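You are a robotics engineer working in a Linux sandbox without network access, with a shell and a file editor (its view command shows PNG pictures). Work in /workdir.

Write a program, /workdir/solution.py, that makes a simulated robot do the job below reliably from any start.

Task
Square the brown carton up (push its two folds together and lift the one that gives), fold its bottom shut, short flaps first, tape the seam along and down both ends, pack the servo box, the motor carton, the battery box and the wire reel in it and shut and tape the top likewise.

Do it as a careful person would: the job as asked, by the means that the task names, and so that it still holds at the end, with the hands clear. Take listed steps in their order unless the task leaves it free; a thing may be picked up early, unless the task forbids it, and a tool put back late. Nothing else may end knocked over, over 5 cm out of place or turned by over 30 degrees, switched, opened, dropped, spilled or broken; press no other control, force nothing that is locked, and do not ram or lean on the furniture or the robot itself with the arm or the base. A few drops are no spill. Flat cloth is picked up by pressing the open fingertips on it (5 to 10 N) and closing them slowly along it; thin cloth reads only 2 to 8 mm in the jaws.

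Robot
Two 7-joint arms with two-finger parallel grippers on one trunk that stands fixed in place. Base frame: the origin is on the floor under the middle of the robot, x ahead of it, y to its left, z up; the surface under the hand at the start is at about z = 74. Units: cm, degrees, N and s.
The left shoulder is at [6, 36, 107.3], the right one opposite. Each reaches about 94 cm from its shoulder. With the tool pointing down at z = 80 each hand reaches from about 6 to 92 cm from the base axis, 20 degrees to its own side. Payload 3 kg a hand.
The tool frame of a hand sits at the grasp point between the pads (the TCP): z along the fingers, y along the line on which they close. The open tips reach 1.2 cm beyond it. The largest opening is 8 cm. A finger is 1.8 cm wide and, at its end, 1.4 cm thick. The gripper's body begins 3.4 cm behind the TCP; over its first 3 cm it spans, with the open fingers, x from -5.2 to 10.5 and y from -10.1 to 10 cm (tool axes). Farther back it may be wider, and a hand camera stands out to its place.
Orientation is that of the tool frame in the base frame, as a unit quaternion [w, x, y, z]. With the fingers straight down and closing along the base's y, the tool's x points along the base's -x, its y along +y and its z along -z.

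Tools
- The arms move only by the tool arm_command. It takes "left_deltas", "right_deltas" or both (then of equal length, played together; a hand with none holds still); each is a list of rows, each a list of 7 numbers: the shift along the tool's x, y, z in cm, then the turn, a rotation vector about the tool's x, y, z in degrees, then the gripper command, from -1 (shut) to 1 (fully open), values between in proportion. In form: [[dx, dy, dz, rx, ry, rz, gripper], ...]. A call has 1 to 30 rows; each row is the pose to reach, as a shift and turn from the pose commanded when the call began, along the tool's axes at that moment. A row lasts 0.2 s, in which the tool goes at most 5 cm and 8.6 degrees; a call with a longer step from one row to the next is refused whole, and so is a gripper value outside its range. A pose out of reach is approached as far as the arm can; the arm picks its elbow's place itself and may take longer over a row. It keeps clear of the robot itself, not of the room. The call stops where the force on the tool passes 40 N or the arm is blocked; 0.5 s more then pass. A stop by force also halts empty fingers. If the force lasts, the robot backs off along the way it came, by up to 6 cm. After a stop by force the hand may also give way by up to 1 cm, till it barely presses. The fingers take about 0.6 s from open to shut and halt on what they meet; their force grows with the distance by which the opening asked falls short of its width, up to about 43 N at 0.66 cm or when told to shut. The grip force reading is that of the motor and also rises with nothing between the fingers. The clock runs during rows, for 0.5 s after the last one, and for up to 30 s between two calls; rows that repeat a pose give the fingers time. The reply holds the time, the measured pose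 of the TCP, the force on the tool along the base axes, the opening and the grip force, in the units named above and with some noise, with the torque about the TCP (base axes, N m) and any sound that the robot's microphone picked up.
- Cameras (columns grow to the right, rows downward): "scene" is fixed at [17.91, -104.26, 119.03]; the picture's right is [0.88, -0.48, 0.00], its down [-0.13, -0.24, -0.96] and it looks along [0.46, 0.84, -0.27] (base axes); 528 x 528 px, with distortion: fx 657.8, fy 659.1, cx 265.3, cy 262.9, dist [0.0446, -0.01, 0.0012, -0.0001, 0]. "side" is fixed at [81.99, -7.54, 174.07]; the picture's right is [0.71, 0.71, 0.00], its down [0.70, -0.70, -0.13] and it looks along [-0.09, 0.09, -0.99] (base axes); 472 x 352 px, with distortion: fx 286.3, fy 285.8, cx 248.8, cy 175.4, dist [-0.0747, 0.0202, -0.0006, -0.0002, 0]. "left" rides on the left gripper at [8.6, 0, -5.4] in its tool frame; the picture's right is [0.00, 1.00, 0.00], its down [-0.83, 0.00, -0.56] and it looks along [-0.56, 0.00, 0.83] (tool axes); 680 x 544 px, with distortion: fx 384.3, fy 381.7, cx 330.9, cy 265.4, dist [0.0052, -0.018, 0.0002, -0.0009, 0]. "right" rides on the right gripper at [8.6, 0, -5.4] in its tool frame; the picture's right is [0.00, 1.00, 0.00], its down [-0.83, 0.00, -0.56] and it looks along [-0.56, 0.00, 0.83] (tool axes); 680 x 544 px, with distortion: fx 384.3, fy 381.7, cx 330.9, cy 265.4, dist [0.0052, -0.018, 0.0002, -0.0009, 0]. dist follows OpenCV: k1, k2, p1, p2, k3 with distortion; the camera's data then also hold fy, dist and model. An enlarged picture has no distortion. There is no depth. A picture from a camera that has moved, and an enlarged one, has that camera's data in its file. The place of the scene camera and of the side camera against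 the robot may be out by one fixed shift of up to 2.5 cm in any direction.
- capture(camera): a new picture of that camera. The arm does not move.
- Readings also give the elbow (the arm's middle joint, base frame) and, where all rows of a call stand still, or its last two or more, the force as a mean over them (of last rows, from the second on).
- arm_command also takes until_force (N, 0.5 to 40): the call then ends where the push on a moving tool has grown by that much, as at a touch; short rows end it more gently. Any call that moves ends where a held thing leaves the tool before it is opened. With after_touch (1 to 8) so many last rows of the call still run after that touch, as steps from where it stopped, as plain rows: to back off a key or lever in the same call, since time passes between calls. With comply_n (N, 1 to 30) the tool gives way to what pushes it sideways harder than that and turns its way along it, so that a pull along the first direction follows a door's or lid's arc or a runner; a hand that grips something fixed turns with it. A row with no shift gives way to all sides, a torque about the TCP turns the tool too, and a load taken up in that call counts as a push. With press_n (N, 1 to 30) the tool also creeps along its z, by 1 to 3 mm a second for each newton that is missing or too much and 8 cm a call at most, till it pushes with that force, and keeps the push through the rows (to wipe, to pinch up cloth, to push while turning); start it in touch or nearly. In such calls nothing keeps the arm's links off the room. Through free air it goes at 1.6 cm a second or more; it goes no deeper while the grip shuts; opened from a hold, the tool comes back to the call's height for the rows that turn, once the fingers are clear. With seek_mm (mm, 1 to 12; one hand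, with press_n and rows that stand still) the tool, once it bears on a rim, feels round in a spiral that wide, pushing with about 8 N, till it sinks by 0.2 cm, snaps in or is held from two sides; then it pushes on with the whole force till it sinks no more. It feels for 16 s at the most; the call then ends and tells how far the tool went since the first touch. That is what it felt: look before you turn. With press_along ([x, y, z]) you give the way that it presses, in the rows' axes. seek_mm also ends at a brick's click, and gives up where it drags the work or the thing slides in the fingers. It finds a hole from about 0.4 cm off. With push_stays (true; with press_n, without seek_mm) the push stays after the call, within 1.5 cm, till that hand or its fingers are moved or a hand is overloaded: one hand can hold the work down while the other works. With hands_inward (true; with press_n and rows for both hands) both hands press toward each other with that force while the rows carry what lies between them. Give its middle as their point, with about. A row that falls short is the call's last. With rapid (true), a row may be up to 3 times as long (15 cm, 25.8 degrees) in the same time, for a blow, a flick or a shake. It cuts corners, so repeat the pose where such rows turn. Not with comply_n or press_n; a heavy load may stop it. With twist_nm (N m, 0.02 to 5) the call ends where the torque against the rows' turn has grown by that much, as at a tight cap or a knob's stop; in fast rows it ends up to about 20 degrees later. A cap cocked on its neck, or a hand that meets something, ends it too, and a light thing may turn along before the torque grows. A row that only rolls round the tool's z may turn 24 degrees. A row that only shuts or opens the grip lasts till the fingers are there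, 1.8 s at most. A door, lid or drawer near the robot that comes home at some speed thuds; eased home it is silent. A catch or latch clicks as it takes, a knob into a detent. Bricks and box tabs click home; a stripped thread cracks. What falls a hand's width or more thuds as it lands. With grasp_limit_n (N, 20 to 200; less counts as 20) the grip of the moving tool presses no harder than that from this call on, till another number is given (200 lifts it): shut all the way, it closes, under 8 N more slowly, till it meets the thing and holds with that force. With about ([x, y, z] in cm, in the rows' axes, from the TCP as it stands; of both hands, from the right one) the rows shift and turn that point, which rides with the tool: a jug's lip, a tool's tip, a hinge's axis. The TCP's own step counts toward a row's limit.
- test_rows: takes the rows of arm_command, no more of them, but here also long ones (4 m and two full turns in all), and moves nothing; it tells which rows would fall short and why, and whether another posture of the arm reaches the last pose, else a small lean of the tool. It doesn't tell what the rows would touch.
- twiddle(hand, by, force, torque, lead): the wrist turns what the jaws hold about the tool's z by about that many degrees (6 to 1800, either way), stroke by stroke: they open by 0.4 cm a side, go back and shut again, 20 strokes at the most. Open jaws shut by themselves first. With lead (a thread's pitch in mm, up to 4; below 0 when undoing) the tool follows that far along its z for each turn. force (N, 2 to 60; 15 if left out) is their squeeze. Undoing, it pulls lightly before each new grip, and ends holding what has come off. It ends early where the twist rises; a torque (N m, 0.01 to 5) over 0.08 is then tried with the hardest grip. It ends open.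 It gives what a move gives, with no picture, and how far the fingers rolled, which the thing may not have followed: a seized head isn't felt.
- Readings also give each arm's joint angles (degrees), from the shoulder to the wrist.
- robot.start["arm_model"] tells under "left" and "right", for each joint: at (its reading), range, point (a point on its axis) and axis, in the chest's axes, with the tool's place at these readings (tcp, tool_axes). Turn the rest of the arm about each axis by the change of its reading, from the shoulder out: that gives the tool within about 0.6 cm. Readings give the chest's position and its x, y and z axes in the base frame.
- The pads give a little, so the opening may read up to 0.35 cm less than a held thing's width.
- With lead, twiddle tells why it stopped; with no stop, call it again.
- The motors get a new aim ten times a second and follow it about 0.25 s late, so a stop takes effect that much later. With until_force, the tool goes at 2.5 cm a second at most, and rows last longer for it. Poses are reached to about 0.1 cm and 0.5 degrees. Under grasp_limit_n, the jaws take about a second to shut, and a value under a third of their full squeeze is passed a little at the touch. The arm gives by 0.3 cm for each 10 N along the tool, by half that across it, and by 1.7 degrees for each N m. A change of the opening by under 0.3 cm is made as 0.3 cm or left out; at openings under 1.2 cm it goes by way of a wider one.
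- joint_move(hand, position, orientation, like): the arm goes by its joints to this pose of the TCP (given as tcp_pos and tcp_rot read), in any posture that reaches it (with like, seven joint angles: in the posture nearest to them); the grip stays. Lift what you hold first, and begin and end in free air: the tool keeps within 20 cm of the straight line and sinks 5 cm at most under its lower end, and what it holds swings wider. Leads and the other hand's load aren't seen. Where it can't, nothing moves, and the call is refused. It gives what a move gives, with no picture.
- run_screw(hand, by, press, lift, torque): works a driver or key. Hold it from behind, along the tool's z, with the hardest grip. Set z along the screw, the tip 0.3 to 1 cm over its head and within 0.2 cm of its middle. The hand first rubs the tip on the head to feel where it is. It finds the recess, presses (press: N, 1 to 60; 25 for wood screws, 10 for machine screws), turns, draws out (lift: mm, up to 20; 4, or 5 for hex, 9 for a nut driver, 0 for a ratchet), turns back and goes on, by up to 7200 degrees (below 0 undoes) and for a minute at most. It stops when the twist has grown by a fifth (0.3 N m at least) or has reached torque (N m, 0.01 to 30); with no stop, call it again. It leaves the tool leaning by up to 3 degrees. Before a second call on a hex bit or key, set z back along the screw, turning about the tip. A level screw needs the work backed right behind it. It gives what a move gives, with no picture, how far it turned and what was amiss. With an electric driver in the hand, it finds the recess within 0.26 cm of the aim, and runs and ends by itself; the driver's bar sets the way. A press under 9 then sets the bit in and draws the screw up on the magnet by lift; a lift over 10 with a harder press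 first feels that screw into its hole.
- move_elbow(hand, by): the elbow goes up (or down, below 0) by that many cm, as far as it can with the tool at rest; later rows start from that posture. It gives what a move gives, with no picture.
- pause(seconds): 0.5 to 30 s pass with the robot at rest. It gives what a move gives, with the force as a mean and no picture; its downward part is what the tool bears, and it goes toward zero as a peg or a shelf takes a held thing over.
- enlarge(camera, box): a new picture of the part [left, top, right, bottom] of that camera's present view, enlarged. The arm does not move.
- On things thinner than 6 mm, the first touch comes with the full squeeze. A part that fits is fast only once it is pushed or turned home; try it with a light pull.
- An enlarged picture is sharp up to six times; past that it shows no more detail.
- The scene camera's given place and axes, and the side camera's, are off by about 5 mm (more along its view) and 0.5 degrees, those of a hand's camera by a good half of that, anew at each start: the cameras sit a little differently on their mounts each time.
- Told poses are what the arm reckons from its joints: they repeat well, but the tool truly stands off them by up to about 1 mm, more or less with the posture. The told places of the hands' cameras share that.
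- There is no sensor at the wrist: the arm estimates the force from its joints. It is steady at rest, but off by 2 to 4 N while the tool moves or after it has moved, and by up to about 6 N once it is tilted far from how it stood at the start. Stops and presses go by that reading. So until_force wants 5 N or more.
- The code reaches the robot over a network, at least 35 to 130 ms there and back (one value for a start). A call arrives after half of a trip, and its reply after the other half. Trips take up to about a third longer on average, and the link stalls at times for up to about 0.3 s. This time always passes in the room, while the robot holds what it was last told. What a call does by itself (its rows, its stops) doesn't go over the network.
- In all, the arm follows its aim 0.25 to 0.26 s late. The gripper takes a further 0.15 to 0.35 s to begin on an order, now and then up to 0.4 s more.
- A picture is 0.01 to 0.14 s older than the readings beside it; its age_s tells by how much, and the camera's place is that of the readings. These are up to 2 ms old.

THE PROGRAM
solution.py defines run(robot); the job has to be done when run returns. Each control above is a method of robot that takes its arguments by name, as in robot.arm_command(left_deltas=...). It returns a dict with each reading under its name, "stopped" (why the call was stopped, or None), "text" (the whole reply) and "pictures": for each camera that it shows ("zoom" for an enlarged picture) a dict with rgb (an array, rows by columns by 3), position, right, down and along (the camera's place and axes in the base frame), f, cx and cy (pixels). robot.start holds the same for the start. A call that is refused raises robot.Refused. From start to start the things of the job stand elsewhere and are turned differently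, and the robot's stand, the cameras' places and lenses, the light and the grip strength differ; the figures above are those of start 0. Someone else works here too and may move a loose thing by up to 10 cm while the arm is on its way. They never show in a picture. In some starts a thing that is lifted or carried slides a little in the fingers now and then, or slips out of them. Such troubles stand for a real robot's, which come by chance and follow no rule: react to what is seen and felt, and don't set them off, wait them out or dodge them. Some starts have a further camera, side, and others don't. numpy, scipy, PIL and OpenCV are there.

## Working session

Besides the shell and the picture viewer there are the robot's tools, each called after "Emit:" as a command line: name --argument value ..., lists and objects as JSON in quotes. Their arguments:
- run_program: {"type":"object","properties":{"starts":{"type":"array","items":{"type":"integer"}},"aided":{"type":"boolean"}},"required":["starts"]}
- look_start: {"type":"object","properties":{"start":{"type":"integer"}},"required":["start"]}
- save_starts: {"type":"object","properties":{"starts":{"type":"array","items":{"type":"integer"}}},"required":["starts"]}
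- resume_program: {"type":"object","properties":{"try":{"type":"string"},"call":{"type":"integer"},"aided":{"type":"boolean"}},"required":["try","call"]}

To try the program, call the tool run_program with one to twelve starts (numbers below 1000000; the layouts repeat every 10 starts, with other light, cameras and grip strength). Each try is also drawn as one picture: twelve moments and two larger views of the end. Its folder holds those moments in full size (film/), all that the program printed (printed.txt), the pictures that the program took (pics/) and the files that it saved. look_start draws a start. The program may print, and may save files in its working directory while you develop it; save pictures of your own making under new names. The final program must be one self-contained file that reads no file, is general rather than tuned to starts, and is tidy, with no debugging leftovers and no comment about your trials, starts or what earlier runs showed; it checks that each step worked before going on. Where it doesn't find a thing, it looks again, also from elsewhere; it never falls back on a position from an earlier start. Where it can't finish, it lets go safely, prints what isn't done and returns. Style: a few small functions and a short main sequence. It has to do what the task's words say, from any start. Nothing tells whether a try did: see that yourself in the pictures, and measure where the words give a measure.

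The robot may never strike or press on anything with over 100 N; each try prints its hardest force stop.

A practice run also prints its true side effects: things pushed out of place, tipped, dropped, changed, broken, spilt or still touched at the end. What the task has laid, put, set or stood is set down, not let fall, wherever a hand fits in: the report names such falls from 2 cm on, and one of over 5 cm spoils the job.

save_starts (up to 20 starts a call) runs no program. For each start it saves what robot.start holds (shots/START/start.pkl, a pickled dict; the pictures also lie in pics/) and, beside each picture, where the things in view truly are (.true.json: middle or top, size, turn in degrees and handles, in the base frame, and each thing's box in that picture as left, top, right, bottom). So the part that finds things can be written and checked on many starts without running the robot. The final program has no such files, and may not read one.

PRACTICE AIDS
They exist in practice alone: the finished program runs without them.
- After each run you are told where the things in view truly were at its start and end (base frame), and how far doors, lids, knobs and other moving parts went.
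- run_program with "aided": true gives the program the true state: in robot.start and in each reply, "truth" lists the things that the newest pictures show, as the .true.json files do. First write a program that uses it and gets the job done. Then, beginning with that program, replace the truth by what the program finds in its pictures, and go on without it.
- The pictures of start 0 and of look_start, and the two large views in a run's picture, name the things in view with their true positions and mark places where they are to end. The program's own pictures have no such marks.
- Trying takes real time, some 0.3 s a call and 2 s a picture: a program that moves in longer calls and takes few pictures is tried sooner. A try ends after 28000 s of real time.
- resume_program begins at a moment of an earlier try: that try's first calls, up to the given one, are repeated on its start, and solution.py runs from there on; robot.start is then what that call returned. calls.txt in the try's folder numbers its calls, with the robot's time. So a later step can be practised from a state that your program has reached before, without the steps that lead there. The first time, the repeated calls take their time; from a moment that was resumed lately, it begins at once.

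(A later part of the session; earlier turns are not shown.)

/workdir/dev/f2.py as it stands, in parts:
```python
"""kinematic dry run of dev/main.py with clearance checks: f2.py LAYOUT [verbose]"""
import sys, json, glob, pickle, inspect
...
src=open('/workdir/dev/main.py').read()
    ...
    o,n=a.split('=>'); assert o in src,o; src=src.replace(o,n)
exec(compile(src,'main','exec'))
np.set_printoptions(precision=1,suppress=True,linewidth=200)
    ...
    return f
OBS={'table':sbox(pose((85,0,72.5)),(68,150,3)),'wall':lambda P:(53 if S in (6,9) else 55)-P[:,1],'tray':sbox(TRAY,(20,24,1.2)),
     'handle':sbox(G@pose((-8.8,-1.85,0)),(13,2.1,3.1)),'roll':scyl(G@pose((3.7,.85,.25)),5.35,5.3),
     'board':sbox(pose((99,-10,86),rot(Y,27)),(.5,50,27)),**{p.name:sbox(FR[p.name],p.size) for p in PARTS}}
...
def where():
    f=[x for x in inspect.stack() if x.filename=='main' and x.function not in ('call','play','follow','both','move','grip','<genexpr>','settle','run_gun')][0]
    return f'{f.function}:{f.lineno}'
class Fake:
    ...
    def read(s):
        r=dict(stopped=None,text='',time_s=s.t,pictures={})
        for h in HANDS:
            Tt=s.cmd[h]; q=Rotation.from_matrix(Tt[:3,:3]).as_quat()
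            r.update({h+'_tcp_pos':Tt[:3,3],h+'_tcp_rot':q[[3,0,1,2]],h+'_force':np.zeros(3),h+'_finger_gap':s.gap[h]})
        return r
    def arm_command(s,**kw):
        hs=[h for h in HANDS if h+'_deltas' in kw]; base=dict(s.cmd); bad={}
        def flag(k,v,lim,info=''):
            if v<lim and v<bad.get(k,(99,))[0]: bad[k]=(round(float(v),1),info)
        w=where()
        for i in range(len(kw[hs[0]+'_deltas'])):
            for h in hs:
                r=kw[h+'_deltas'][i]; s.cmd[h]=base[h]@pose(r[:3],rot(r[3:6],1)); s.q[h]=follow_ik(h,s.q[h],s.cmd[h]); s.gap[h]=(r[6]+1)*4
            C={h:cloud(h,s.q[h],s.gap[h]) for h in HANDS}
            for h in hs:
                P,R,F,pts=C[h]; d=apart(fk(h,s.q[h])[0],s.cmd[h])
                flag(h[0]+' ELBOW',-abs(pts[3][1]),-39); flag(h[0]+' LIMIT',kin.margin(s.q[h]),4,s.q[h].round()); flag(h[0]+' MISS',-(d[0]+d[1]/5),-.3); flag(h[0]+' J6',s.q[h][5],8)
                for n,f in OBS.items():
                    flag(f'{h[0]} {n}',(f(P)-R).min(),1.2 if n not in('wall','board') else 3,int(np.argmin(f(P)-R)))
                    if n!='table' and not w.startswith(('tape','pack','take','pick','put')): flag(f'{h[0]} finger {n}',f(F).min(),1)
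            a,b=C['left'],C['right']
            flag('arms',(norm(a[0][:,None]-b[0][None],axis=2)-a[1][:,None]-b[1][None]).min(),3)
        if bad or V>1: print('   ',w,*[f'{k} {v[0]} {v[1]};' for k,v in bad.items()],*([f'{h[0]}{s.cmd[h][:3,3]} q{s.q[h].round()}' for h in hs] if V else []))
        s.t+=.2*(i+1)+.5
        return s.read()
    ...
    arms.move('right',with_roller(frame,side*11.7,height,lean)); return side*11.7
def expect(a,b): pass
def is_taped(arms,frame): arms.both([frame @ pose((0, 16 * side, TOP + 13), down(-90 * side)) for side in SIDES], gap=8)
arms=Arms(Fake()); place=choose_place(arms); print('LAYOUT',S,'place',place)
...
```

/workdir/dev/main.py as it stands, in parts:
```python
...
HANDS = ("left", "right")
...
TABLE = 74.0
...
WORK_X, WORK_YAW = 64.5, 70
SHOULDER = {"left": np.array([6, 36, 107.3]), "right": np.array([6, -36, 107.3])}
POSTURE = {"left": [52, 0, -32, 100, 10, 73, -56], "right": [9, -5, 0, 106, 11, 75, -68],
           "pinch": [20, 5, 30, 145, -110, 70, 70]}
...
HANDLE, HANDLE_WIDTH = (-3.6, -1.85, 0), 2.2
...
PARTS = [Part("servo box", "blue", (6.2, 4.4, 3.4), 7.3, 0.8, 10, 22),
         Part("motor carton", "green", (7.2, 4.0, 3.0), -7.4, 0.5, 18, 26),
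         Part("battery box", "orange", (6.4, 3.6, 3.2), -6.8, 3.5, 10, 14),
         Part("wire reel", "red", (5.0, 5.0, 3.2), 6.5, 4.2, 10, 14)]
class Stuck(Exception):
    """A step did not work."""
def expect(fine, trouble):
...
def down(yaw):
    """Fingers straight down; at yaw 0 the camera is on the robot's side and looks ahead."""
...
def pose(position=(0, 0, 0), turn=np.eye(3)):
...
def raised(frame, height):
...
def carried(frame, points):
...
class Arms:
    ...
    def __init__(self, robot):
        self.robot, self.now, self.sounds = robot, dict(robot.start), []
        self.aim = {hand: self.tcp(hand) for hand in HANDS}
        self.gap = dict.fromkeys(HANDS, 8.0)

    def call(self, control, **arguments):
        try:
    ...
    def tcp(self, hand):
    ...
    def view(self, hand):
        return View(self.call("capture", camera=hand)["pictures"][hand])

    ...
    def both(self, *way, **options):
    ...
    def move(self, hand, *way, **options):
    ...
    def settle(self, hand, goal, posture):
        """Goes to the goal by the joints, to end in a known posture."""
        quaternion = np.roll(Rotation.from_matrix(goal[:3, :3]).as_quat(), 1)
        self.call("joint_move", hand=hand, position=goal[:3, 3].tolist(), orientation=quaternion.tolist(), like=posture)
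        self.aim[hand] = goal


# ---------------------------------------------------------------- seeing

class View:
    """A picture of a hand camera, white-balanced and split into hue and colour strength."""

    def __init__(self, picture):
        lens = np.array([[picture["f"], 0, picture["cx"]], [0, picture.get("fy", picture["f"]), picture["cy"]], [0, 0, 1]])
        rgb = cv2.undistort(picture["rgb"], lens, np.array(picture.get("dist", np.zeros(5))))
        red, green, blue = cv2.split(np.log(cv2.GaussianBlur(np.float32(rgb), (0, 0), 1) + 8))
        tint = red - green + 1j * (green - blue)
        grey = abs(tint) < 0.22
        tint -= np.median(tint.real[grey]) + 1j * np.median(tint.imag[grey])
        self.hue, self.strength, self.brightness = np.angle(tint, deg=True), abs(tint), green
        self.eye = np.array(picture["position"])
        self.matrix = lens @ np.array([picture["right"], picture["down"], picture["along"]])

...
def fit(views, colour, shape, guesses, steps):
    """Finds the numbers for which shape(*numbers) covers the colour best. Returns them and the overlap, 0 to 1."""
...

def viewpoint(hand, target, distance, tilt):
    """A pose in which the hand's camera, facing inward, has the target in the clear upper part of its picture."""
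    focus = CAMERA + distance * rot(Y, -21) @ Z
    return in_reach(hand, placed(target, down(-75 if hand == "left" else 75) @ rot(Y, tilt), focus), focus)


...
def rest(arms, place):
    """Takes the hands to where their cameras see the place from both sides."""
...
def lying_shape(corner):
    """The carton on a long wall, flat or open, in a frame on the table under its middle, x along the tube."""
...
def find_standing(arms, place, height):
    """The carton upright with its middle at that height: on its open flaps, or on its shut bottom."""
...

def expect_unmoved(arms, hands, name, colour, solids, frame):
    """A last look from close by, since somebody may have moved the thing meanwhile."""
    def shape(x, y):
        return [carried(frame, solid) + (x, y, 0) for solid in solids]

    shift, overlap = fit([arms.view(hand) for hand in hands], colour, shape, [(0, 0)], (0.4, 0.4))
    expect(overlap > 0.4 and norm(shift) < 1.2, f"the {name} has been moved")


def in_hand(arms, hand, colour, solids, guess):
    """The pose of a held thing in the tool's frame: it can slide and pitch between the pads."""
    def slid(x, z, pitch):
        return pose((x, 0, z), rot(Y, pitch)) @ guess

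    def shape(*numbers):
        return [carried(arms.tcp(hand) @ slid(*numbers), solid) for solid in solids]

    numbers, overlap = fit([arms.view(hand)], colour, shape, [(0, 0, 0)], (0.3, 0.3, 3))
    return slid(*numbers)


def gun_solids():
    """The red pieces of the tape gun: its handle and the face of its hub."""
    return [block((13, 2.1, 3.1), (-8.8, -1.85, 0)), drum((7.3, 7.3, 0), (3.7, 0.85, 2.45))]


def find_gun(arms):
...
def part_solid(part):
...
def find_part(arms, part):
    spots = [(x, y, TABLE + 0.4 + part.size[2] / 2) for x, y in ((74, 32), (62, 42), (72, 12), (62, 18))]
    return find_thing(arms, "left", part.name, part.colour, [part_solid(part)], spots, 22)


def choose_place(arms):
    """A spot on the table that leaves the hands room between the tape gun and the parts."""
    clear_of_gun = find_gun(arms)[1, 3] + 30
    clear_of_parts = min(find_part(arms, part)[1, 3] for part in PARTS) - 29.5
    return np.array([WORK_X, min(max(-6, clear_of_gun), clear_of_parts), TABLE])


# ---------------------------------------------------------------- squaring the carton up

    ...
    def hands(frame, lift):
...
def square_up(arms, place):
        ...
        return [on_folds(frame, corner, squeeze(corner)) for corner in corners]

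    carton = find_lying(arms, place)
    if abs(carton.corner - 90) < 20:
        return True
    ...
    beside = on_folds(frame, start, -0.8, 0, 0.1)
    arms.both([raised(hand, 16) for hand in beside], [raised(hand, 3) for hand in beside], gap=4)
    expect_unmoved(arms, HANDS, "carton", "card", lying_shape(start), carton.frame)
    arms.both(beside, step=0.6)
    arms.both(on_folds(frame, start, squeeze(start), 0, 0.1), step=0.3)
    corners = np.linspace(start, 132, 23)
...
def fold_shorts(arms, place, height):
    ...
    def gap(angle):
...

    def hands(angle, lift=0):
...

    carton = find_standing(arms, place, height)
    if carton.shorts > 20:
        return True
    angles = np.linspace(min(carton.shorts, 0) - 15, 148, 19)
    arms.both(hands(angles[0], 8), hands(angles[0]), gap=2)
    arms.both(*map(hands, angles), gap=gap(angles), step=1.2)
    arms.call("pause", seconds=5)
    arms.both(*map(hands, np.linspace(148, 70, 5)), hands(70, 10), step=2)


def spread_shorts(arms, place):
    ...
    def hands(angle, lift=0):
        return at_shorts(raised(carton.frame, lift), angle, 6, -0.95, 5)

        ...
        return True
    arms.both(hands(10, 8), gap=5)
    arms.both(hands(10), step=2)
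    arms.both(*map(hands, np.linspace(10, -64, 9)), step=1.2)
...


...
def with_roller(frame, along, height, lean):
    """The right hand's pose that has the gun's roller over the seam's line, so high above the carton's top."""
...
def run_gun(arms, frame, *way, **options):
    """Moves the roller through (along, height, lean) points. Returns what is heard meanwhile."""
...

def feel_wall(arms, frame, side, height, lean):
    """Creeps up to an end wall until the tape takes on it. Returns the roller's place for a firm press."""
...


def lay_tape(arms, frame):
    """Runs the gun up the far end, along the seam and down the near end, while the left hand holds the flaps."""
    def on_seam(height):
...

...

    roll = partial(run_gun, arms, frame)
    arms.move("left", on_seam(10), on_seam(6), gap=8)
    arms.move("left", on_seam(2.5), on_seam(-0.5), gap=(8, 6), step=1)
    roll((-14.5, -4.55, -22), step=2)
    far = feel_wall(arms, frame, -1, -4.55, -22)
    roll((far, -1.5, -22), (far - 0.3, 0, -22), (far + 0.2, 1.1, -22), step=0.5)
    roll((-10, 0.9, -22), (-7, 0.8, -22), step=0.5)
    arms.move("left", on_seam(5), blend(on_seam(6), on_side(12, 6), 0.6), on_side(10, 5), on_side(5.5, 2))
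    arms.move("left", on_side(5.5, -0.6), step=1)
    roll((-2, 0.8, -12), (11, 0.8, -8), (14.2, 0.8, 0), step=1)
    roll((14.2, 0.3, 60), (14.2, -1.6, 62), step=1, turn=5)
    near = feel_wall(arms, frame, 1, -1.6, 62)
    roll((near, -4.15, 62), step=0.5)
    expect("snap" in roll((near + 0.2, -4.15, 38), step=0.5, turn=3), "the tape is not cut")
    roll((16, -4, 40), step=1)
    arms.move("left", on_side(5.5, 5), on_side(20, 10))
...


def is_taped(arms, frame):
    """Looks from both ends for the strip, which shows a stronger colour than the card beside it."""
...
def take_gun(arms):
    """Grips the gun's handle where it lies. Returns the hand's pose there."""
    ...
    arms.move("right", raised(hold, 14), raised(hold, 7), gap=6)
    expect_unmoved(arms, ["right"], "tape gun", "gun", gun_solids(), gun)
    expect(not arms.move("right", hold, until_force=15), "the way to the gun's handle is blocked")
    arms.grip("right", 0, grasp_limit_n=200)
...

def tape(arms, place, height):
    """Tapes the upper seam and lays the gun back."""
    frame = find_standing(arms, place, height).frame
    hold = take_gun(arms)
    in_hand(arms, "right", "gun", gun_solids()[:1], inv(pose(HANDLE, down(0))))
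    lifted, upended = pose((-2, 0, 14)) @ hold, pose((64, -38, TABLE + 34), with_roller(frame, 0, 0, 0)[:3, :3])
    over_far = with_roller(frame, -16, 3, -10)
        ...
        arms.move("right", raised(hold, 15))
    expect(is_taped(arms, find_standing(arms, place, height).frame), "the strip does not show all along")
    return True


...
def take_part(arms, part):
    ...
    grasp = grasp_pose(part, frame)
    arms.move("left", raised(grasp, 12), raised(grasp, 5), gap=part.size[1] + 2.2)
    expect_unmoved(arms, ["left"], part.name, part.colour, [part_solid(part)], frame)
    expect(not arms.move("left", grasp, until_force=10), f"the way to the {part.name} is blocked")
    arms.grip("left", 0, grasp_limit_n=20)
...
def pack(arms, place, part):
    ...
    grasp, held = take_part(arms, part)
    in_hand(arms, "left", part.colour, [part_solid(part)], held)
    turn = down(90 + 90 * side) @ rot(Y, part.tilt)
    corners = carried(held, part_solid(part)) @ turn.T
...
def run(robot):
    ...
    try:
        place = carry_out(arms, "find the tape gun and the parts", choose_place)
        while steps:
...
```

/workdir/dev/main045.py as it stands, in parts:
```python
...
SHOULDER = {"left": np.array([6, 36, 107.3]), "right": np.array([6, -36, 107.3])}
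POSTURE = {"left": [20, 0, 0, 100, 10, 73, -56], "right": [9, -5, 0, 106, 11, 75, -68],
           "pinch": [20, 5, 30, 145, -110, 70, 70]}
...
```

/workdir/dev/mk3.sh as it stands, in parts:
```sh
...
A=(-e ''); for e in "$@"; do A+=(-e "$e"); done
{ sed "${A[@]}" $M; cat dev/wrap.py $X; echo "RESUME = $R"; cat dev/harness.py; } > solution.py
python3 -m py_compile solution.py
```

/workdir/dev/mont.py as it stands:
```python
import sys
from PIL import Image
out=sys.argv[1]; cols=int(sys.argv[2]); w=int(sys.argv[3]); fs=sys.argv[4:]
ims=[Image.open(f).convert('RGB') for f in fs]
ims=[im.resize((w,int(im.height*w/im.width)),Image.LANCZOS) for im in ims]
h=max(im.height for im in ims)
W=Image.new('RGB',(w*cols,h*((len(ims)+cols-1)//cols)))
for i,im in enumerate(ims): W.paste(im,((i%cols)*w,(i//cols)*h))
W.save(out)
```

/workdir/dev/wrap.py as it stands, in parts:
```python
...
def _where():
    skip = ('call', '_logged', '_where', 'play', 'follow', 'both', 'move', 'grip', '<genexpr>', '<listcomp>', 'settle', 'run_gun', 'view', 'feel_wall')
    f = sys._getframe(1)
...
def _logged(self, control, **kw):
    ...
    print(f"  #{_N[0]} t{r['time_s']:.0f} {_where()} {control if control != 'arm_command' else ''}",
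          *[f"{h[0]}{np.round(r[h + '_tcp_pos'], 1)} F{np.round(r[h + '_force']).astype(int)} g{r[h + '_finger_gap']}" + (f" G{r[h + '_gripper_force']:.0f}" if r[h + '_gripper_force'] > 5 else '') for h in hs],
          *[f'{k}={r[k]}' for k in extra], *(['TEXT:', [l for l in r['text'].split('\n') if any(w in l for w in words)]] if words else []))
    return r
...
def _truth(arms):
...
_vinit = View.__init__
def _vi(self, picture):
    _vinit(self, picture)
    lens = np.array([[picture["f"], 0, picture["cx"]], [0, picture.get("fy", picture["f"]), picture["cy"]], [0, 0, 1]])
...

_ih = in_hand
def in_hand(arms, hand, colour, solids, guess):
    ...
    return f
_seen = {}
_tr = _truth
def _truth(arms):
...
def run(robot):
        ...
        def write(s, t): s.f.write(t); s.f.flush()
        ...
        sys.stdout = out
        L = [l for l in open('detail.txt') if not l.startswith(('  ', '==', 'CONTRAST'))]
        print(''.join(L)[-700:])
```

```bash
cd /workdir && grep -h "HELD\|slid\|slipp" runs/047_start46/detail.txt | cut -c1-200; grep -B8 -A1 "^pack" runs/047_start46/detail.txt runs/047_start49/detail.txt runs/047_start48/detail.txt -h | cut -c1-220
```

```text
   HELD red tape gun true [-3.42  1.81 -0.03] seen [-1.97  1.85 -0.24] guess [-3.6   1.85 -0.  ] tilt 0
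   HELD red tape gun true [-3.33  1.76 -0.03] seen [-1.94  1.85 -0.38] guess [-3.6   1.85 -0.  ] tilt 0
   HELD red tape gun true [-3.4   1.68 -0.  ] seen [-1.87  1.85 -0.34] guess [-3.6   1.85 -0.  ] tilt 90
   HELD red tape gun true [-3.39  1.72 -0.11] seen [-1.85  1.85 -0.28] guess [-3.6   1.85 -0.  ] tilt 90
   HELD servo box true [-0.47 -0.02  1.33] seen [-0.18  0.    1.42] guess [-0.24  0.    1.38] tilt 0
   HELD servo box true [-0.51  0.04  1.26] seen [-0.45  0.    1.43] guess [-0.24  0.    1.38] tilt 12
   HELD motor carton true [-0.6  -0.01  1.09] seen [-0.    0.    0.53] guess [-0.37  0.    1.14] tilt 0
   HELD motor carton true [-0.58 -0.03  1.14] seen [-0.92  0.    2.26] guess [-0.37  0.    1.14] tilt 8
   HELD battery box true [-0.5   0.04  1.24] seen [-0.4   0.    1.47] guess [-0.23  0.    1.28] tilt 0
   HELD battery box true [-0.42  0.01  1.29] seen [ 6.13  0.   -2.05] guess [-0.23  0.    1.28] tilt 4
   HELD wire reel true [-0.4   0.05  1.3 ] seen [ 4.87  0.   -5.07] guess [-0.23  0.    1.28] tilt 0
   HELD wire reel true [-0.39  0.    1.26] seen [-0.63  0.    1.28] guess [-0.23  0.    1.28] tilt 4
   HELD red tape gun true [-3.4   1.72 -0.01] seen [-1.92  1.85 -0.21] guess [-3.6   1.85 -0.  ] tilt 0
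   HELD red tape gun true [-3.44  1.67  0.05] seen [-1.88  1.85 -0.26] guess [-3.6   1.85 -0.  ] tilt 90
   HELD red tape gun true [-3.42  1.73  0.06] seen [-1.9   1.85 -0.21] guess [-3.6   1.85 -0.  ] tilt 0
   HELD red tape gun true [-3.48  1.68 -0.  ] seen [-1.86  1.85 -0.19] guess [-3.6   1.85 -0.  ] tilt 90
   HELD red tape gun true [-3.6   1.66  0.07] seen [-1.93  1.85 -0.22] guess [-3.6   1.85 -0.  ] tilt 90
  #246 t397 find_thing:365  l[ 74.9  28.6 113.4] F[-1 -1  0] g7.99
  fit42 blue [75.81 37.   -9.12] overlap 0.880 (0.1s)
  #248 t399 find_thing:365  l[77.1 32.1 90.4] F[ 0 -1 -1] g7.99
  fit43 blue [75.65 36.87 -8.82] overlap 0.700 (0.1s)
   ERR servo box [-0.28  0.13  0.  ] yaw 0.2
  #251 t402 take_part:753  l[75.6 36.9 82.6] F[ 0 -2 -1] g6.6
  fit44 blue [-0.01 -1.14] overlap 0.905 (0.0s)
  #253 t405 take_part:755  l[75.7 36.8 79.2] F[-1  0 -1] g6.6 stopped=stopped in row 2 (left hand): the force on the tool changed by as much as was asked; the commanded pose now lies on the row's line, as far along as th
pack the servo box: the way to the servo box is blocked
  #254 t406 withdraw:801  l[75.7 36.8 79.2] F[0 0 0] g7.99
--
== pack the battery box
  fit68 card [ 62.19  -5.58  68.56  91.32 -35.73 -68.49 -66.1 ] overlap 0.935 (0.6s)
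  #400 t646 find_thing:365  l[ 74.8  28.7 113.3] F[0 0 0] g8.0
  fit69 orange [77.86 34.68 -3.26] overlap 0.886 (0.1s)
  #402 t648 find_thing:365  l[79.2 29.8 90.3] F[-1  1 -1] g8.0
  fit70 orange [78.   34.75 -3.  ] overlap 0.886 (0.1s)
   ERR battery box [-0.5   0.02  0.  ] yaw 0.0
  #405 t653 take_part:753  l[78.1 33.8 87.9] F[ 1 -1  0] g5.73 stopped=stopped in row 17 (left hand): the arm was blocked; the commanded pose is now the measured one TEXT: ['the left forearm leant on something, up to 65 
pack the battery box: stopped in row 17 (left hand): the arm was blocked; the commanded pose is now the measured one
  #406 t654 withdraw:801  l[78.1 33.8 87.9] F[ 1 -1  0] g7.72
--
  fit57 card [ 64.61  -8.9   67.98  90.88 -36.91 -69.12 -69.34] overlap 0.947 (0.7s)
  #301 t509 find_thing:365  l[ 74.9  28.6 113.2] F[1 0 0] g7.98
  fit58 red [  75.11   31.55 -159.85] overlap 0.879 (0.1s)
  #303 t511 find_thing:365  l[76.4 26.5 90.3] F[0 2 0] g7.98
  fit59 red [  75.14   31.46 -165.09] overlap 0.957 (0.1s)
   ERR wire reel [-0.08 -0.15  0.  ] yaw 17.9
  #306 t514 take_part:753  l[75.2 31.5 82.3] F[0 1 0] g7.16
  fit60 red [ 6.29 -1.8 ] overlap 0.826 (0.0s)
pack the wire reel: the wire reel has been moved
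  #308 t515 withdraw:801  l[75.2 31.4 82.3] F[0 1 0] g7.96
```

```bash
cd /workdir
grep -h "ERR tape gun" runs/04[2-7]*/detail.txt | awk '{print $4,$5,$6,$7,$8}' | uniq | head -50 | column -c 200; echo; for c in blue green orange red gun; do echo $c; for d in runs/04[257]*/; do grep -A1 "take_part:7[45][0-9]\|take_gun" $d/detail.txt | grep "fit.* $c \[ *[-0-9.]* *[-0-9.]* *\]" | awk '{$1="";$2="";NF=NF-1;printf "%s |",$0}'; done; echo; done
```

```text
blue
  [-0.06 -0.34] overlap 0.965 |  [0.01 0.1 ] overlap 0.969 |  [0.02 0.13] overlap 0.862 |  [-0.67 0.79] overlap 0.958 |  [ 0.01 -0.26] overlap 0.977 |  [-0. 0.07] overlap 0.876 |  [-0.01 -1.14] overlap 0.905 |  [-0.03 -0.5 ] overlap 0.922 |  [-0.02 -0.12] overlap 0.976 |  [0.41 0.54] overlap 0.958 |
green
  [-0. -0.07] overlap 0.897 |  [-0.01 -0.03] overlap 0.913 |  [-0.54 0.37] overlap 0.968 |  [-0. -0.13] overlap 0.885 |  [-0.06 0.11] overlap 0.941 |  [ 0.07 -0.04] overlap 0.889 |  [-0.02 -0.18] overlap 0.882 |  [0.04 0.11] overlap 0.909 |
orange
  [-0.2 -0.05] overlap 0.913 |  [ 0.22 -0.06] overlap 0.918 |  [ 0.28 -0.44] overlap 0.722 |  [-0.05 -0.26] overlap 0.962 |  [-0.11 -0.17] overlap 0.627 |  [ 0.08 -0.51] overlap 0.942 |  [-0.06 -0.13] overlap 0.955 |  [0.47 0.51] overlap 0.965 |
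red
  [ 0.04 -0.15] overlap 0.853 |  [-0. -0.2] overlap 0.893 |  [ 0.03 -0.15] overlap 0.868 |  [ 0.03 -0.2 ] overlap 0.896 |  [ 0.01 -0.07] overlap 0.778 |  [-0.02 -0.28] overlap 0.796 |  [ 6.29 -1.8 ] overlap 0.826 |  [-0.01 -0.28] overlap 0.879 |  [ 0.04 -0.08] overlap 0.883 |
gun
  [0.11 0.04] overlap 0.916 |  [0.11 0.09] overlap 0.919 |  [0.16 0.26] overlap 0.926 |  [0.19 0.24] overlap 0.929 |  [0.13 0.26] overlap 0.927 |  [0.35 0.06] overlap 0.934 |  [0.25 0.09] overlap 0.935 |  [0.27 0.13] overlap 0.931 |  [0.37 0.1 ] overlap 0.930 |  [0.35 0.14] overlap 0.927 |  [0.29 0.08] overlap 0.932 |  [0.57 0.02] overlap 0.906 |  [-0.02 -0.14] overlap 0.886 |  [-0.12 0.06] overlap 0.930 |  [0. 0.05] overlap 0.924 |  [0.39 0.04] overlap 0.937 |  [ 0.41 -0.01] overlap 0.936 |  [-0.42 0.05] overlap 0.921 |  [-0.45 -0.01] overlap 0.923 |  [-0.32 -0.03] overlap 0.921 |  [-0.44 0.04] overlap 0.925 |  [ 0.08 -0.08] overlap 0.937 |  [ 0.11 -0.11] overlap 0.937 |  [-0.03 0.29] overlap 0.924 |  [-0.05 0.29] overlap 0.923 |  [-0.01 0.31] overlap 0.925 |  [0.03 0.3 ] overlap 0.928 |  [0.08 0.27] overlap 0.929 |  [-0.06 0.26] overlap 0.927 |bash: column: command not found
```

```bash
cd /workdir && for d in runs/04[257]*/; do echo -n "$d "; grep -h "ERR tape gun" $d/detail.txt | sed 's/.*gun//' | head -3 | tr '\n' ' '; echo; done; for d in runs/04[57]*/; do echo -n "$d "; grep -h "ERR \(servo\|motor\|batt\|wire\)" $d/detail.txt | sed 's/.*\[/[/; s/ 0. *\]/]/; s/yaw//' | head -4 | tr '\n' ' '; echo; done
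```

```text
runs/042_start30/  [-0.18  0.26  0.  ] yaw 0.1 
runs/042_start31/  [0.08 0.07 0.  ] yaw -0.3  [0.07 0.09 0.  ] yaw -0.2  [ 0.11 -0.03  0.  ] yaw -0.5 
runs/042_start32/  [-0.33 -0.1   0.  ] yaw -0.7  [-0.33 -0.07  0.  ] yaw -0.6  [-0.3  -0.04  0.  ] yaw -0.7 
runs/042_start33/  [-0.17  0.25  0.  ] yaw 0.7  [-0.2   0.29  0.  ] yaw 0.6  [-0.2   0.26  0.  ] yaw 0.2 
runs/045_start30/  [-0.15  0.29  0.  ] yaw 0.2 
runs/045_start32/  [-0.32 -0.1   0.  ] yaw -0.5 
runs/045_start33/  [-0.14  0.22  0.  ] yaw 0.6  [-0.14  0.22  0.  ] yaw 0.5 
runs/045_start34/  [0.01 0.05 0.  ] yaw -0.2  [0.02 0.11 0.  ] yaw 0.8 
runs/045_start35/  [ 0.27 -0.14  0.  ] yaw -0.3  [ 0.3 -0.1  0. ] yaw -0.2 
runs/045_start36/  [-0.19  0.23  0.  ] yaw 0.1 
runs/045_start38/  [0.26 0.09 0.  ] yaw -0.3 
runs/045_start39/  [ 0.47 -0.23  0.  ] yaw 0.6 
runs/047_start40/  [0.08 0.06 0.  ] yaw 0.2  [0.07 0.08 0.  ] yaw 0.3  [0.03 0.11 0.  ] yaw 0.1 
runs/047_start42/  [-0.25  0.41  0.  ] yaw -0.5  [-0.23  0.37  0.  ] yaw -0.4  [-0.12  0.33  0.  ] yaw 0.3 
runs/047_start46/  [0.28 0.12 0.  ] yaw -0.6  [0.21 0.03 0.  ] yaw -0.5  [0.28 0.08 0.  ] yaw -0.7 
runs/047_start48/  [-0.13  0.26  0.  ] yaw -0.2  [-0.11  0.25  0.  ] yaw -0.3  [-0.08  0.19  0.  ] yaw -0.7 
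runs/047_start49/  [-0.46  0.08  0.  ] yaw 0.6  [-0.47  0.09  0.  ] yaw 0.6  [-0.4   0.16  0.  ] yaw -0.4 
runs/045_start30/ [-0.34 -0.29 ]  0.0 [-0.16  0.28 ]  -0.3 [0.21 0.37]  0.3 [-0.22 -0.27 ]  2.1 
runs/045_start32/ [ 0.3  -0.03 ]  -0.6 [ 0.08 -0.32 ]  -0.4 [0.28 0.21]  -0.2 [0.01 0.34]  -88.1 
runs/045_start33/ [-0.3 -0.3 ]  -0.1 [-0.35  0.27 ]  -0.1 [0.28 0.36]  -0.0 [-0.33 -0.36 ]  0.1 
runs/045_start34/ [0.02 0.01]  0.5 [-0.11  0.03 ]  0.5 [-0.08  0.01 ]  0.2 [ 0.06 -0.03 ]  13.9 
runs/045_start35/ [0.27 0.28]  -0.3 [-0.44  0.25 ]  -0.4 [0.25 0.36]  -0.0 [-0.36  0.2  ]  75.8 
runs/045_start36/ [0.1  0.17]  1.1 [-0.14  0.16 ]  1.2 [0.04 0.08]  0.3 [-0.22 -0.02 ]  34.8 
runs/045_start38/ [-0.1  -0.09 ]  0.2 [-0.1  -0.01 ]  -0.6 [0.12 0.09]  -0.1 [-0.12 -0.06 ]  27.8 
runs/045_start39/ [-0.03 -0.17 ]  0.2 [-0.24 -0.   ]  -0.0 [0.08 0.29]  -0.2 [-0.11 -0.21 ]  2.3 
runs/047_start40/ [ 0. -0. ]  0.0 [-0.06 -0.01 ]  0.1 [-0.09 -0.01 ]  0.2 [0.07 0.05]  0.2 
runs/047_start42/ [0.08 0.01]  -0.1 [ 0.1 -0.1 ]  -0.5 [0.09 0.21]  -0.1 [-0.01  0.14 ]  -72.6 
runs/047_start46/ [-0.33  0.16 ]  -0.4 [-0.12 -0.24 ]  0.8 [-0.3   0.11 ]  -0.1 [ 0.2  -0.12 ]  15.2 
runs/047_start48/ [-0.01 -0.14 ]  -0.2 [-0.18 -0.07 ]  -0.9 [0.01 0.19]  -0.2 [-0.09 -0.2  ]  10.4 
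runs/047_start49/ [0.61 0.01]  -0.1 [ 0.03 -0.55 ]  -0.2 [-0.51  0.01 ]  0.1 [ 0.49 -0.06 ]  8.1 
```

```bash
cd /workdir && python3 dev/mont.py tmp/m.png 3 560 runs/047_start46/fit024.jpg runs/047_start46/fit025.jpg runs/047_start46/fit026.jpg runs/047_start46/fit099.jpg runs/047_start46/fit100.jpg runs/047_start46/fit101.jpg
```

```text
(no output)
```

View /workdir/tmp/m.png

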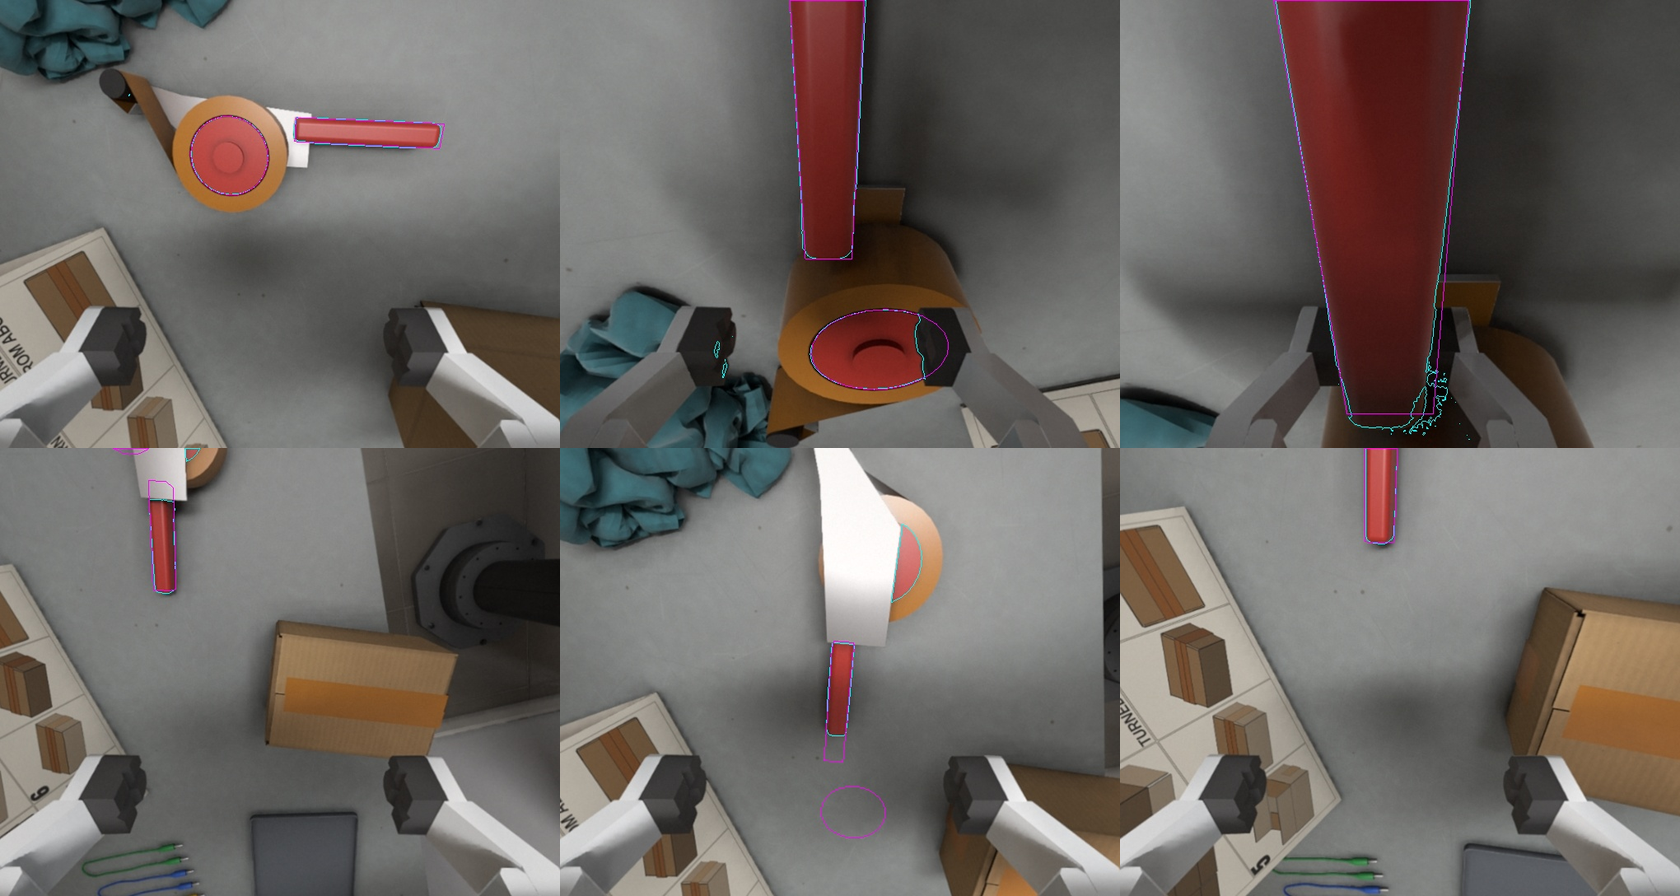

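```bash
cd /workdir
cp dev/main.py dev/main047.py && python3 - <<'EOF'
s=open('dev/main.py').read()
def rep(a,b):
    global s
    assert s.count(a)==1,(a,s.count(a)); s=s.replace(a,b)
rep('"left": [52, 0, -32, 100, 10, 73, -56]','"left": [20, 0, 0, 100, 10, 73, -56]')
rep('''        self.gap = dict.fromkeys(HANDS, 8.0)
''','''        self.gap = dict.fromkeys(HANDS, 8.0)
        self.camera_offset = {hand: np.zeros(3) for hand in HANDS}
''')
rep('''        return View(self.call("capture", camera=hand)["pictures"][hand])''',
'''        return View(self.call("capture", camera=hand)["pictures"][hand], self.aim[hand][:3, :3] @ self.camera_offset[hand])''')
rep('''        self.aim[hand] = goal

''','''        self.aim[hand] = goal

    def tuck(self, swing):
        """Swings the left elbow in, away from the wall, while the hand stays."""
        joints = self.now["left_joint angles"]
        self.settle("left", self.aim["left"], [swing, joints[1], -swing, *joints[3:]])

''')
rep('def __init__(self, picture):','def __init__(self, picture, offset):')
rep('self.eye = np.array(picture["position"])','self.eye = picture["position"] + offset')
rep('''def viewpoint(hand, target, distance, tilt):''','''def viewpoint(hand, target, distance, tilt, yaw=75):''')
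rep('down(-75 if hand == "left" else 75)','down(-yaw if hand == "left" else yaw)')
rep('''def expect_unmoved(arms, hands, name, colour, solids, frame):
    """A last look from close by, since somebody may have moved the thing meanwhile."""
    def shape(x, y):
        return [carried(frame, solid) + (x, y, 0) for solid in solids]

    shift, overlap = fit([arms.view(hand) for hand in hands], colour, shape, [(0, 0)], (0.4, 0.4))
    expect(overlap > 0.4 and norm(shift) < 1.2, f"the {name} has been moved")
''','''def shift_of(arms, hands, colour, solids, frame):
    """How far a thing now shows from where it was found."""
    def shape(x, y):
        return [carried(frame, solid) + (x, y, 0) for solid in solids]

    shift, overlap = fit([arms.view(hand) for hand in hands], colour, shape, [(0, 0)], (0.4, 0.4))
    expect(overlap > 0.4, "a thing is no longer where it was found")
    return shift


def calibrate(arms, hand, colour, solids, frame, distance):
    """Looks at a thing from two sides, which shows how far the camera sits off its told place."""
    shifts, turns = [], []
    for yaw in (75, -45):
        arms.move(hand, viewpoint(hand, frame[:3, 3], distance, 17, yaw))
        shifts.append(shift_of(arms, [hand], colour, solids, frame))
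        turns.append(arms.aim[hand][:2, :2])
    offset = np.linalg.solve(turns[0] - turns[1], shifts[1] - shifts[0])
    expect(norm(offset) < 1, "two looks at a thing disagree")
    arms.camera_offset[hand][:2] += offset
    print("OFFSET", hand, offset)
''')
a=s.index('def in_hand('); b=s.index('def gun_solids'); s=s[:a]+s[b:]
s=s.replace('    in_hand(arms, "right", "gun", gun_solids()[:1], inv(pose(HANDLE, down(0))))\n    lifted','    lifted')
s=s.replace('        in_hand(arms, "right", "gun", gun_solids()[:1], inv(pose(HANDLE, down(0))))\n','')
s=s.replace('    in_hand(arms, "left", part.colour, [part_solid(part)], held)\n','')
rep('((74, 32), (62, 42), (72, 12), (62, 18))','((74, 32), (64, 28), (74, 12), (62, 14))')
a=s.index('def choose_place'); b=s.index('# ---------------------------------------------------------------- squaring')
s=s[:a]+'''def survey(arms):
    """Calibrates the hand cameras. Returns a work place with room between the tape gun and the parts."""
    gun = find_gun(arms)
    calibrate(arms, "right", "gun", gun_solids(), gun, 32)
    frame, part = min(((find_part(arms, part), part) for part in PARTS), key=lambda found: found[0][1, 3])
    calibrate(arms, "left", part.colour, [part_solid(part)], frame, 22)
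    return np.array([WORK_X, min(max(-6, gun[1, 3] + 30), frame[1, 3] - 29.5), TABLE])


'''+s[b:]
rep('"find the tape gun and the parts", choose_place','"find the tape gun and the parts", survey')
rep('''    arms.both([raised(hand, 16) for hand in beside], [raised(hand, 3) for hand in beside], gap=4)
    expect_unmoved(arms, HANDS, "carton", "card", lying_shape(start), carton.frame)
''','''    arms.both([raised(hand, 12) for hand in beside], gap=4)
    arms.tuck(30)
    arms.both([raised(hand, 3) for hand in beside])
    expect(norm(shift_of(arms, HANDS, "card", lying_shape(start), carton.frame)) < 1.2, "the carton has been moved")
''')
rep('''    expect_unmoved(arms, ["right"], "tape gun", "gun", gun_solids(), gun)
''','''    expect(norm(shift_of(arms, ["right"], "gun", gun_solids(), gun)) < 0.7, "the tape gun has been moved")
''')
rep('''    arms.move("left", raised(grasp, 12), raised(grasp, 5), gap=part.size[1] + 2.2)
    expect_unmoved(arms, ["left"], part.name, part.colour, [part_solid(part)], frame)
''','''    arms.tuck(20)
    arms.move("left", raised(grasp, 12), raised(grasp, 5), gap=part.size[1] + 2.2)
    expect(norm(shift_of(arms, ["left"], part.colour, [part_solid(part)], frame)) < 0.6, f"the {part.name} has been moved")
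''')
rep('''angle, 6, -0.95, 5)''','''angle, 6, -0.95, 8)''')
rep('''    arms.both(hands(10, 8), gap=5)
    arms.both(hands(10), step=2)''','''    arms.both(hands(10, 8), gap=8)
    arms.both(hands(10), step=2)''')
a=s.index('def feel_wall'); b=s.index('def lay_tape')
s=s[:a]+'''def creep(arms, frame, start, towards):
    """Takes the roller in small steps from the start until the tape takes. Returns its place for a firm press."""
    for point in start + np.outer(np.arange(0, 2.7, 0.25), towards):
        if "rip" in run_gun(arms, frame, point, step=0.5):
            return point + 0.2 * np.array(towards)
    raise Stuck("the tape does not take on the card")


'''+s[b:]
rep('''    arms.move("left", on_seam(10), on_seam(6), gap=8)
    arms.move("left", on_seam(2.5), on_seam(-0.5), gap=(8, 6), step=1)
    roll((-14.5, -4.55, -22), step=2)
    far = feel_wall(arms, frame, -1, -4.55, -22)
    roll((far, -1.5, -22), (far - 0.3, 0, -22), (far + 0.2, 1.1, -22), step=0.5)
    roll((-10, 0.9, -22), (-7, 0.8, -22), step=0.5)
''','''    arms.move("left", on_seam(10), gap=8)
    arms.tuck(20)
    arms.move("left", on_seam(6))
    arms.move("left", on_seam(2.5), on_seam(-0.5), gap=(8, 6), step=1)
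    roll((-14.5, -4.55, -22), step=2)
    far, _, _ = creep(arms, frame, (-13.55, -4.55, -22), (1, 0, 0))
    roll((far, -1.5, -22), (far - 0.3, 0, -22), (far - 0.3, 2, -22), (-10.3, 2, -22), step=0.5)
    _, top, _ = creep(arms, frame, (-10.3, 1.75, -22), (0, -1, 0))
    print("TOP", top)
    roll((-9.5, top, -22), (-7, top, -22), step=0.5)
''')
rep('''    roll((-2, 0.8, -12), (11, 0.8, -8), (14.2, 0.8, 0), step=1)
    roll((14.2, 0.3, 60), (14.2, -1.6, 62), step=1, turn=5)
    near = feel_wall(arms, frame, 1, -1.6, 62)
    roll((near, -4.15, 62), step=0.5)
    expect("snap" in roll((near + 0.2, -4.15, 38), step=0.5, turn=3), "the tape is not cut")
''','''    roll((-2, top, -12), (11, top, -8), (14.2, top, 0), step=1)
    roll((14.2, 0.3, 60), (14.2, -1.6, 62), step=1, turn=5)
    near, _, _ = creep(arms, frame, (13.55, -1.6, 62), (-1, 0, 0))
    roll((near, -4.15, 62), step=0.5)
    expect("snap" in roll((near + 0.2, -4.15, 38), step=0.5, turn=3), "the tape is not cut")
''')
rep('''    frame = find_standing(arms, place, height).frame
    hold = take_gun(arms)
''','''    carton = find_standing(arms, place, height)
    frame = carton.frame
    if min(carton.longs) > 70 and is_taped(arms, frame):
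        return True
    rest(arms, place)
    hold = take_gun(arms)
''')
rep('''    expect(is_taped(arms, find_standing(arms, place, height).frame), "the strip does not show all along")
    return True
''','')
open('dev/main.py','w').write(s)

w=open('dev/wrap.py').read()
w=w.replace("def _vi(self, picture):\n    _vinit(self, picture)","def _vi(self, picture, offset):\n    _vinit(self, picture, offset)")
a=w.index('_ih = in_hand'); b=w.index('_seen = {}')
w=w[:a]+'''def _held(arms, hand):
    T = _truth(arms)
    for n in ['red tape gun'] + [p.name for p in PARTS]:
        if n in T and norm(np.array(T[n]['centre']) - arms.tcp(hand)[:3, 3]) < 8:
            print('   HELD', n, carried(inv(arms.tcp(hand)), T[n]['centre']), 'yaw', T[n].get('yaw'), 'tilt', T[n].get('tilt'))
_lt, _sd = lay_tape, set_down
def lay_tape(arms, *a):
    _held(arms, 'right'); _lt(arms, *a); _held(arms, 'right')
def set_down(arms, *a):
    _held(arms, 'left'); _sd(arms, *a)
'''+w[b:]
w=w.replace("'view', 'feel_wall')","'view', 'creep', 'tuck')").replace("('  ', '==', 'CONTRAST')","('  ', '==', 'CONTRAST', 'TOP', 'OFFSET')")
w=w.replace("for h in hs],\n","for h in hs], *([f\"ELBOW {r['left_elbow'][1]}\"] if r['left_elbow'][1] > 39.5 else []),\n")
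open('dev/wrap.py','w').write(w)

f=open('dev/f2.py').read()
a=f.index('def in_hand'); b=f.index('def expect(a,b)')
f=f[:a]+'''def shift_of(arms,hands,colour,*a):
    if where().startswith('take_part'): [OBS.pop(p.name,0) for p in PARTS if p.colour==colour]
    return np.zeros(2)
def creep(arms,frame,start,towards):
    p=start+np.multiply(towards,1.8 if towards[0] else .9); arms.move('right',with_roller(frame,*p)); return p
'''+f[b:]
f=f.replace('choose_place','survey').replace("h+'_finger_gap':s.gap[h]}","h+'_finger_gap':s.gap[h],h+'_joint angles':list(s.q[h])}").replace("'settle','run_gun')","'settle','run_gun','tuck')")
f=f.replace("(53 if S in (6,9) else 55)","(50 if S in (6,9) else 55)").replace("flag(h[0]+' ELBOW',-abs(pts[3][1]),-39)","flag(h[0]+' ELBOW',-pts[3][1],-38)")
f=f.replace("exec(compile(src","src=''.join(l for l in src.splitlines(True) if not l.strip().startswith(('print(\"TOP','print(\"OFFSET')))\nexec(compile(src")
open('dev/f2.py','w').write(f)
EOF
for j in "-5, -2, 25" "45, -2, -27"; do echo "=== $j"; for L in 9 0; do python3 dev/f2.py $L 0 "[20, 0, 0, 100=>[$j, 100" | grep -v "r roll 0.[57]"; done; done
```

```text
=== -5, -2, 25
LAYOUT 9 place [64.5 -6.  74. ]
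    square_up:497 l table 1.1 49;
    square_up:500 l table 1.1 45;
    fold_longs:602 arms 1.6 ;
    fold_longs:604 arms 2.5 ;
    lay_tape:698 l ELBOW -38.9 ;
    rest:317 l ELBOW -38.5 ;
    turn_over:636 l ELBOW -40.1 ;
    turn_over:637 l ELBOW -39.9 ;
    turn_over:638 l ELBOW -40.0 ;
    turn_over:639 l ELBOW -40.0 ;
    turn_over:639 l ELBOW -38.8 ;
    take_part:766 l ELBOW -40.3 ;
    take_part:768 l ELBOW -40.3 ;
    take_part:769 l ELBOW -40.3 ;
    pack:795 l ELBOW -40.3 ;
    rest:317 arms 2.8 ;
    fold_longs:602 arms 2.9 ;
    fold_longs:602 arms 1.6 ;
    fold_longs:604 arms 2.5 ;
    lay_tape:690 l ELBOW -42.2 ; l wall 1.8 69;
    lay_tape:691 l ELBOW -39.9 ;
    lay_tape:698 l ELBOW -45.6 ; l wall -1.6 69;
time 567
    calibrate:399 l MISS -19.5 ; l LIMIT 0.0 [10. 83.  5.  6.  7. 98. 42.]; l finger tray -0.5 ; l servo box 0.1 1; l finger servo box -1.6 ; l finger wire reel 0.1 ;
LAYOUT 0 place [ 64.5 -14.8  74. ]
    rest:317 l LIMIT 0.0 [ 12.  99.   6.   6.   8. 120.  52.]; l MISS -56.0 ; l table -1.5 4; l tray -1.8 79; l finger tray 0.3 ; l servo box -1.4 79; l motor carton -4.0 79; l battery box 1.0 79; l wire reel -0.7 79;
    square_up:489 r handle 0.5 5;
    square_up:490 r handle 0.5 5;
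    square_up:497 l table 1.1 49;
    square_up:500 l table 1.1 45;
    fold_longs:602 arms 1.6 ;
    fold_longs:604 arms 2.5 ;
    rest:317 arms 2.8 ;
    fold_longs:602 arms 2.9 ;
    fold_longs:602 arms 1.6 ;
    fold_longs:604 arms 2.5 ;
    lay_tape:698 l ELBOW -41.2 ;
time 568
=== 45, -2, -27
LAYOUT 9 place [64.5 -6.  74. ]
    square_up:497 l table 1.1 49;
    square_up:500 l table 1.1 45;
    stand_up:513 l ELBOW -38.7 ;
    rest:317 l ELBOW -38.5 ;
    fold_longs:602 arms 1.6 ;
    fold_longs:604 arms 2.5 ;
    rest:317 arms 2.8 ;
    fold_longs:602 arms 2.9 ;
    fold_longs:602 arms 1.6 ;
    fold_longs:604 arms 2.5 ;
    lay_tape:690 l ELBOW -39.2 ;
    lay_tape:698 l ELBOW -42.6 ; l wall 1.4 69;
time 567
    calibrate:399 l MISS -19.5 ; l LIMIT 0.0 [10. 83.  5.  6.  7. 98. 42.]; l finger tray -0.5 ; l servo box 0.1 1; l finger servo box -1.6 ; l finger wire reel 0.1 ;
LAYOUT 0 place [ 64.5 -14.8  74. ]
    rest:317 l LIMIT 0.0 [ 12.  99.   6.   6.   8. 120.  52.]; l MISS -56.0 ; l table -1.5 4; l tray -1.8 79; l finger tray 0.3 ; l servo box -1.4 79; l motor carton -4.0 79; l battery box 1.0 79; l wire reel -0.7 79;
    square_up:489 r handle 0.5 5;
    square_up:490 r handle 0.5 5;
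    square_up:497 l table 1.1 49;
    square_up:500 l table 1.1 45;
    stand_up:513 l ELBOW -38.9 ;
    rest:317 l ELBOW -38.5 ;
    fold_longs:602 arms 1.6 ;
    fold_longs:604 arms 2.5 ;
    rest:317 arms 2.8 ;
    fold_longs:602 arms 2.9 ;
    fold_longs:602 arms 1.6 ;
    fold_longs:604 arms 2.5 ;
    lay_tape:698 l ELBOW -38.3 ;
time 568
```

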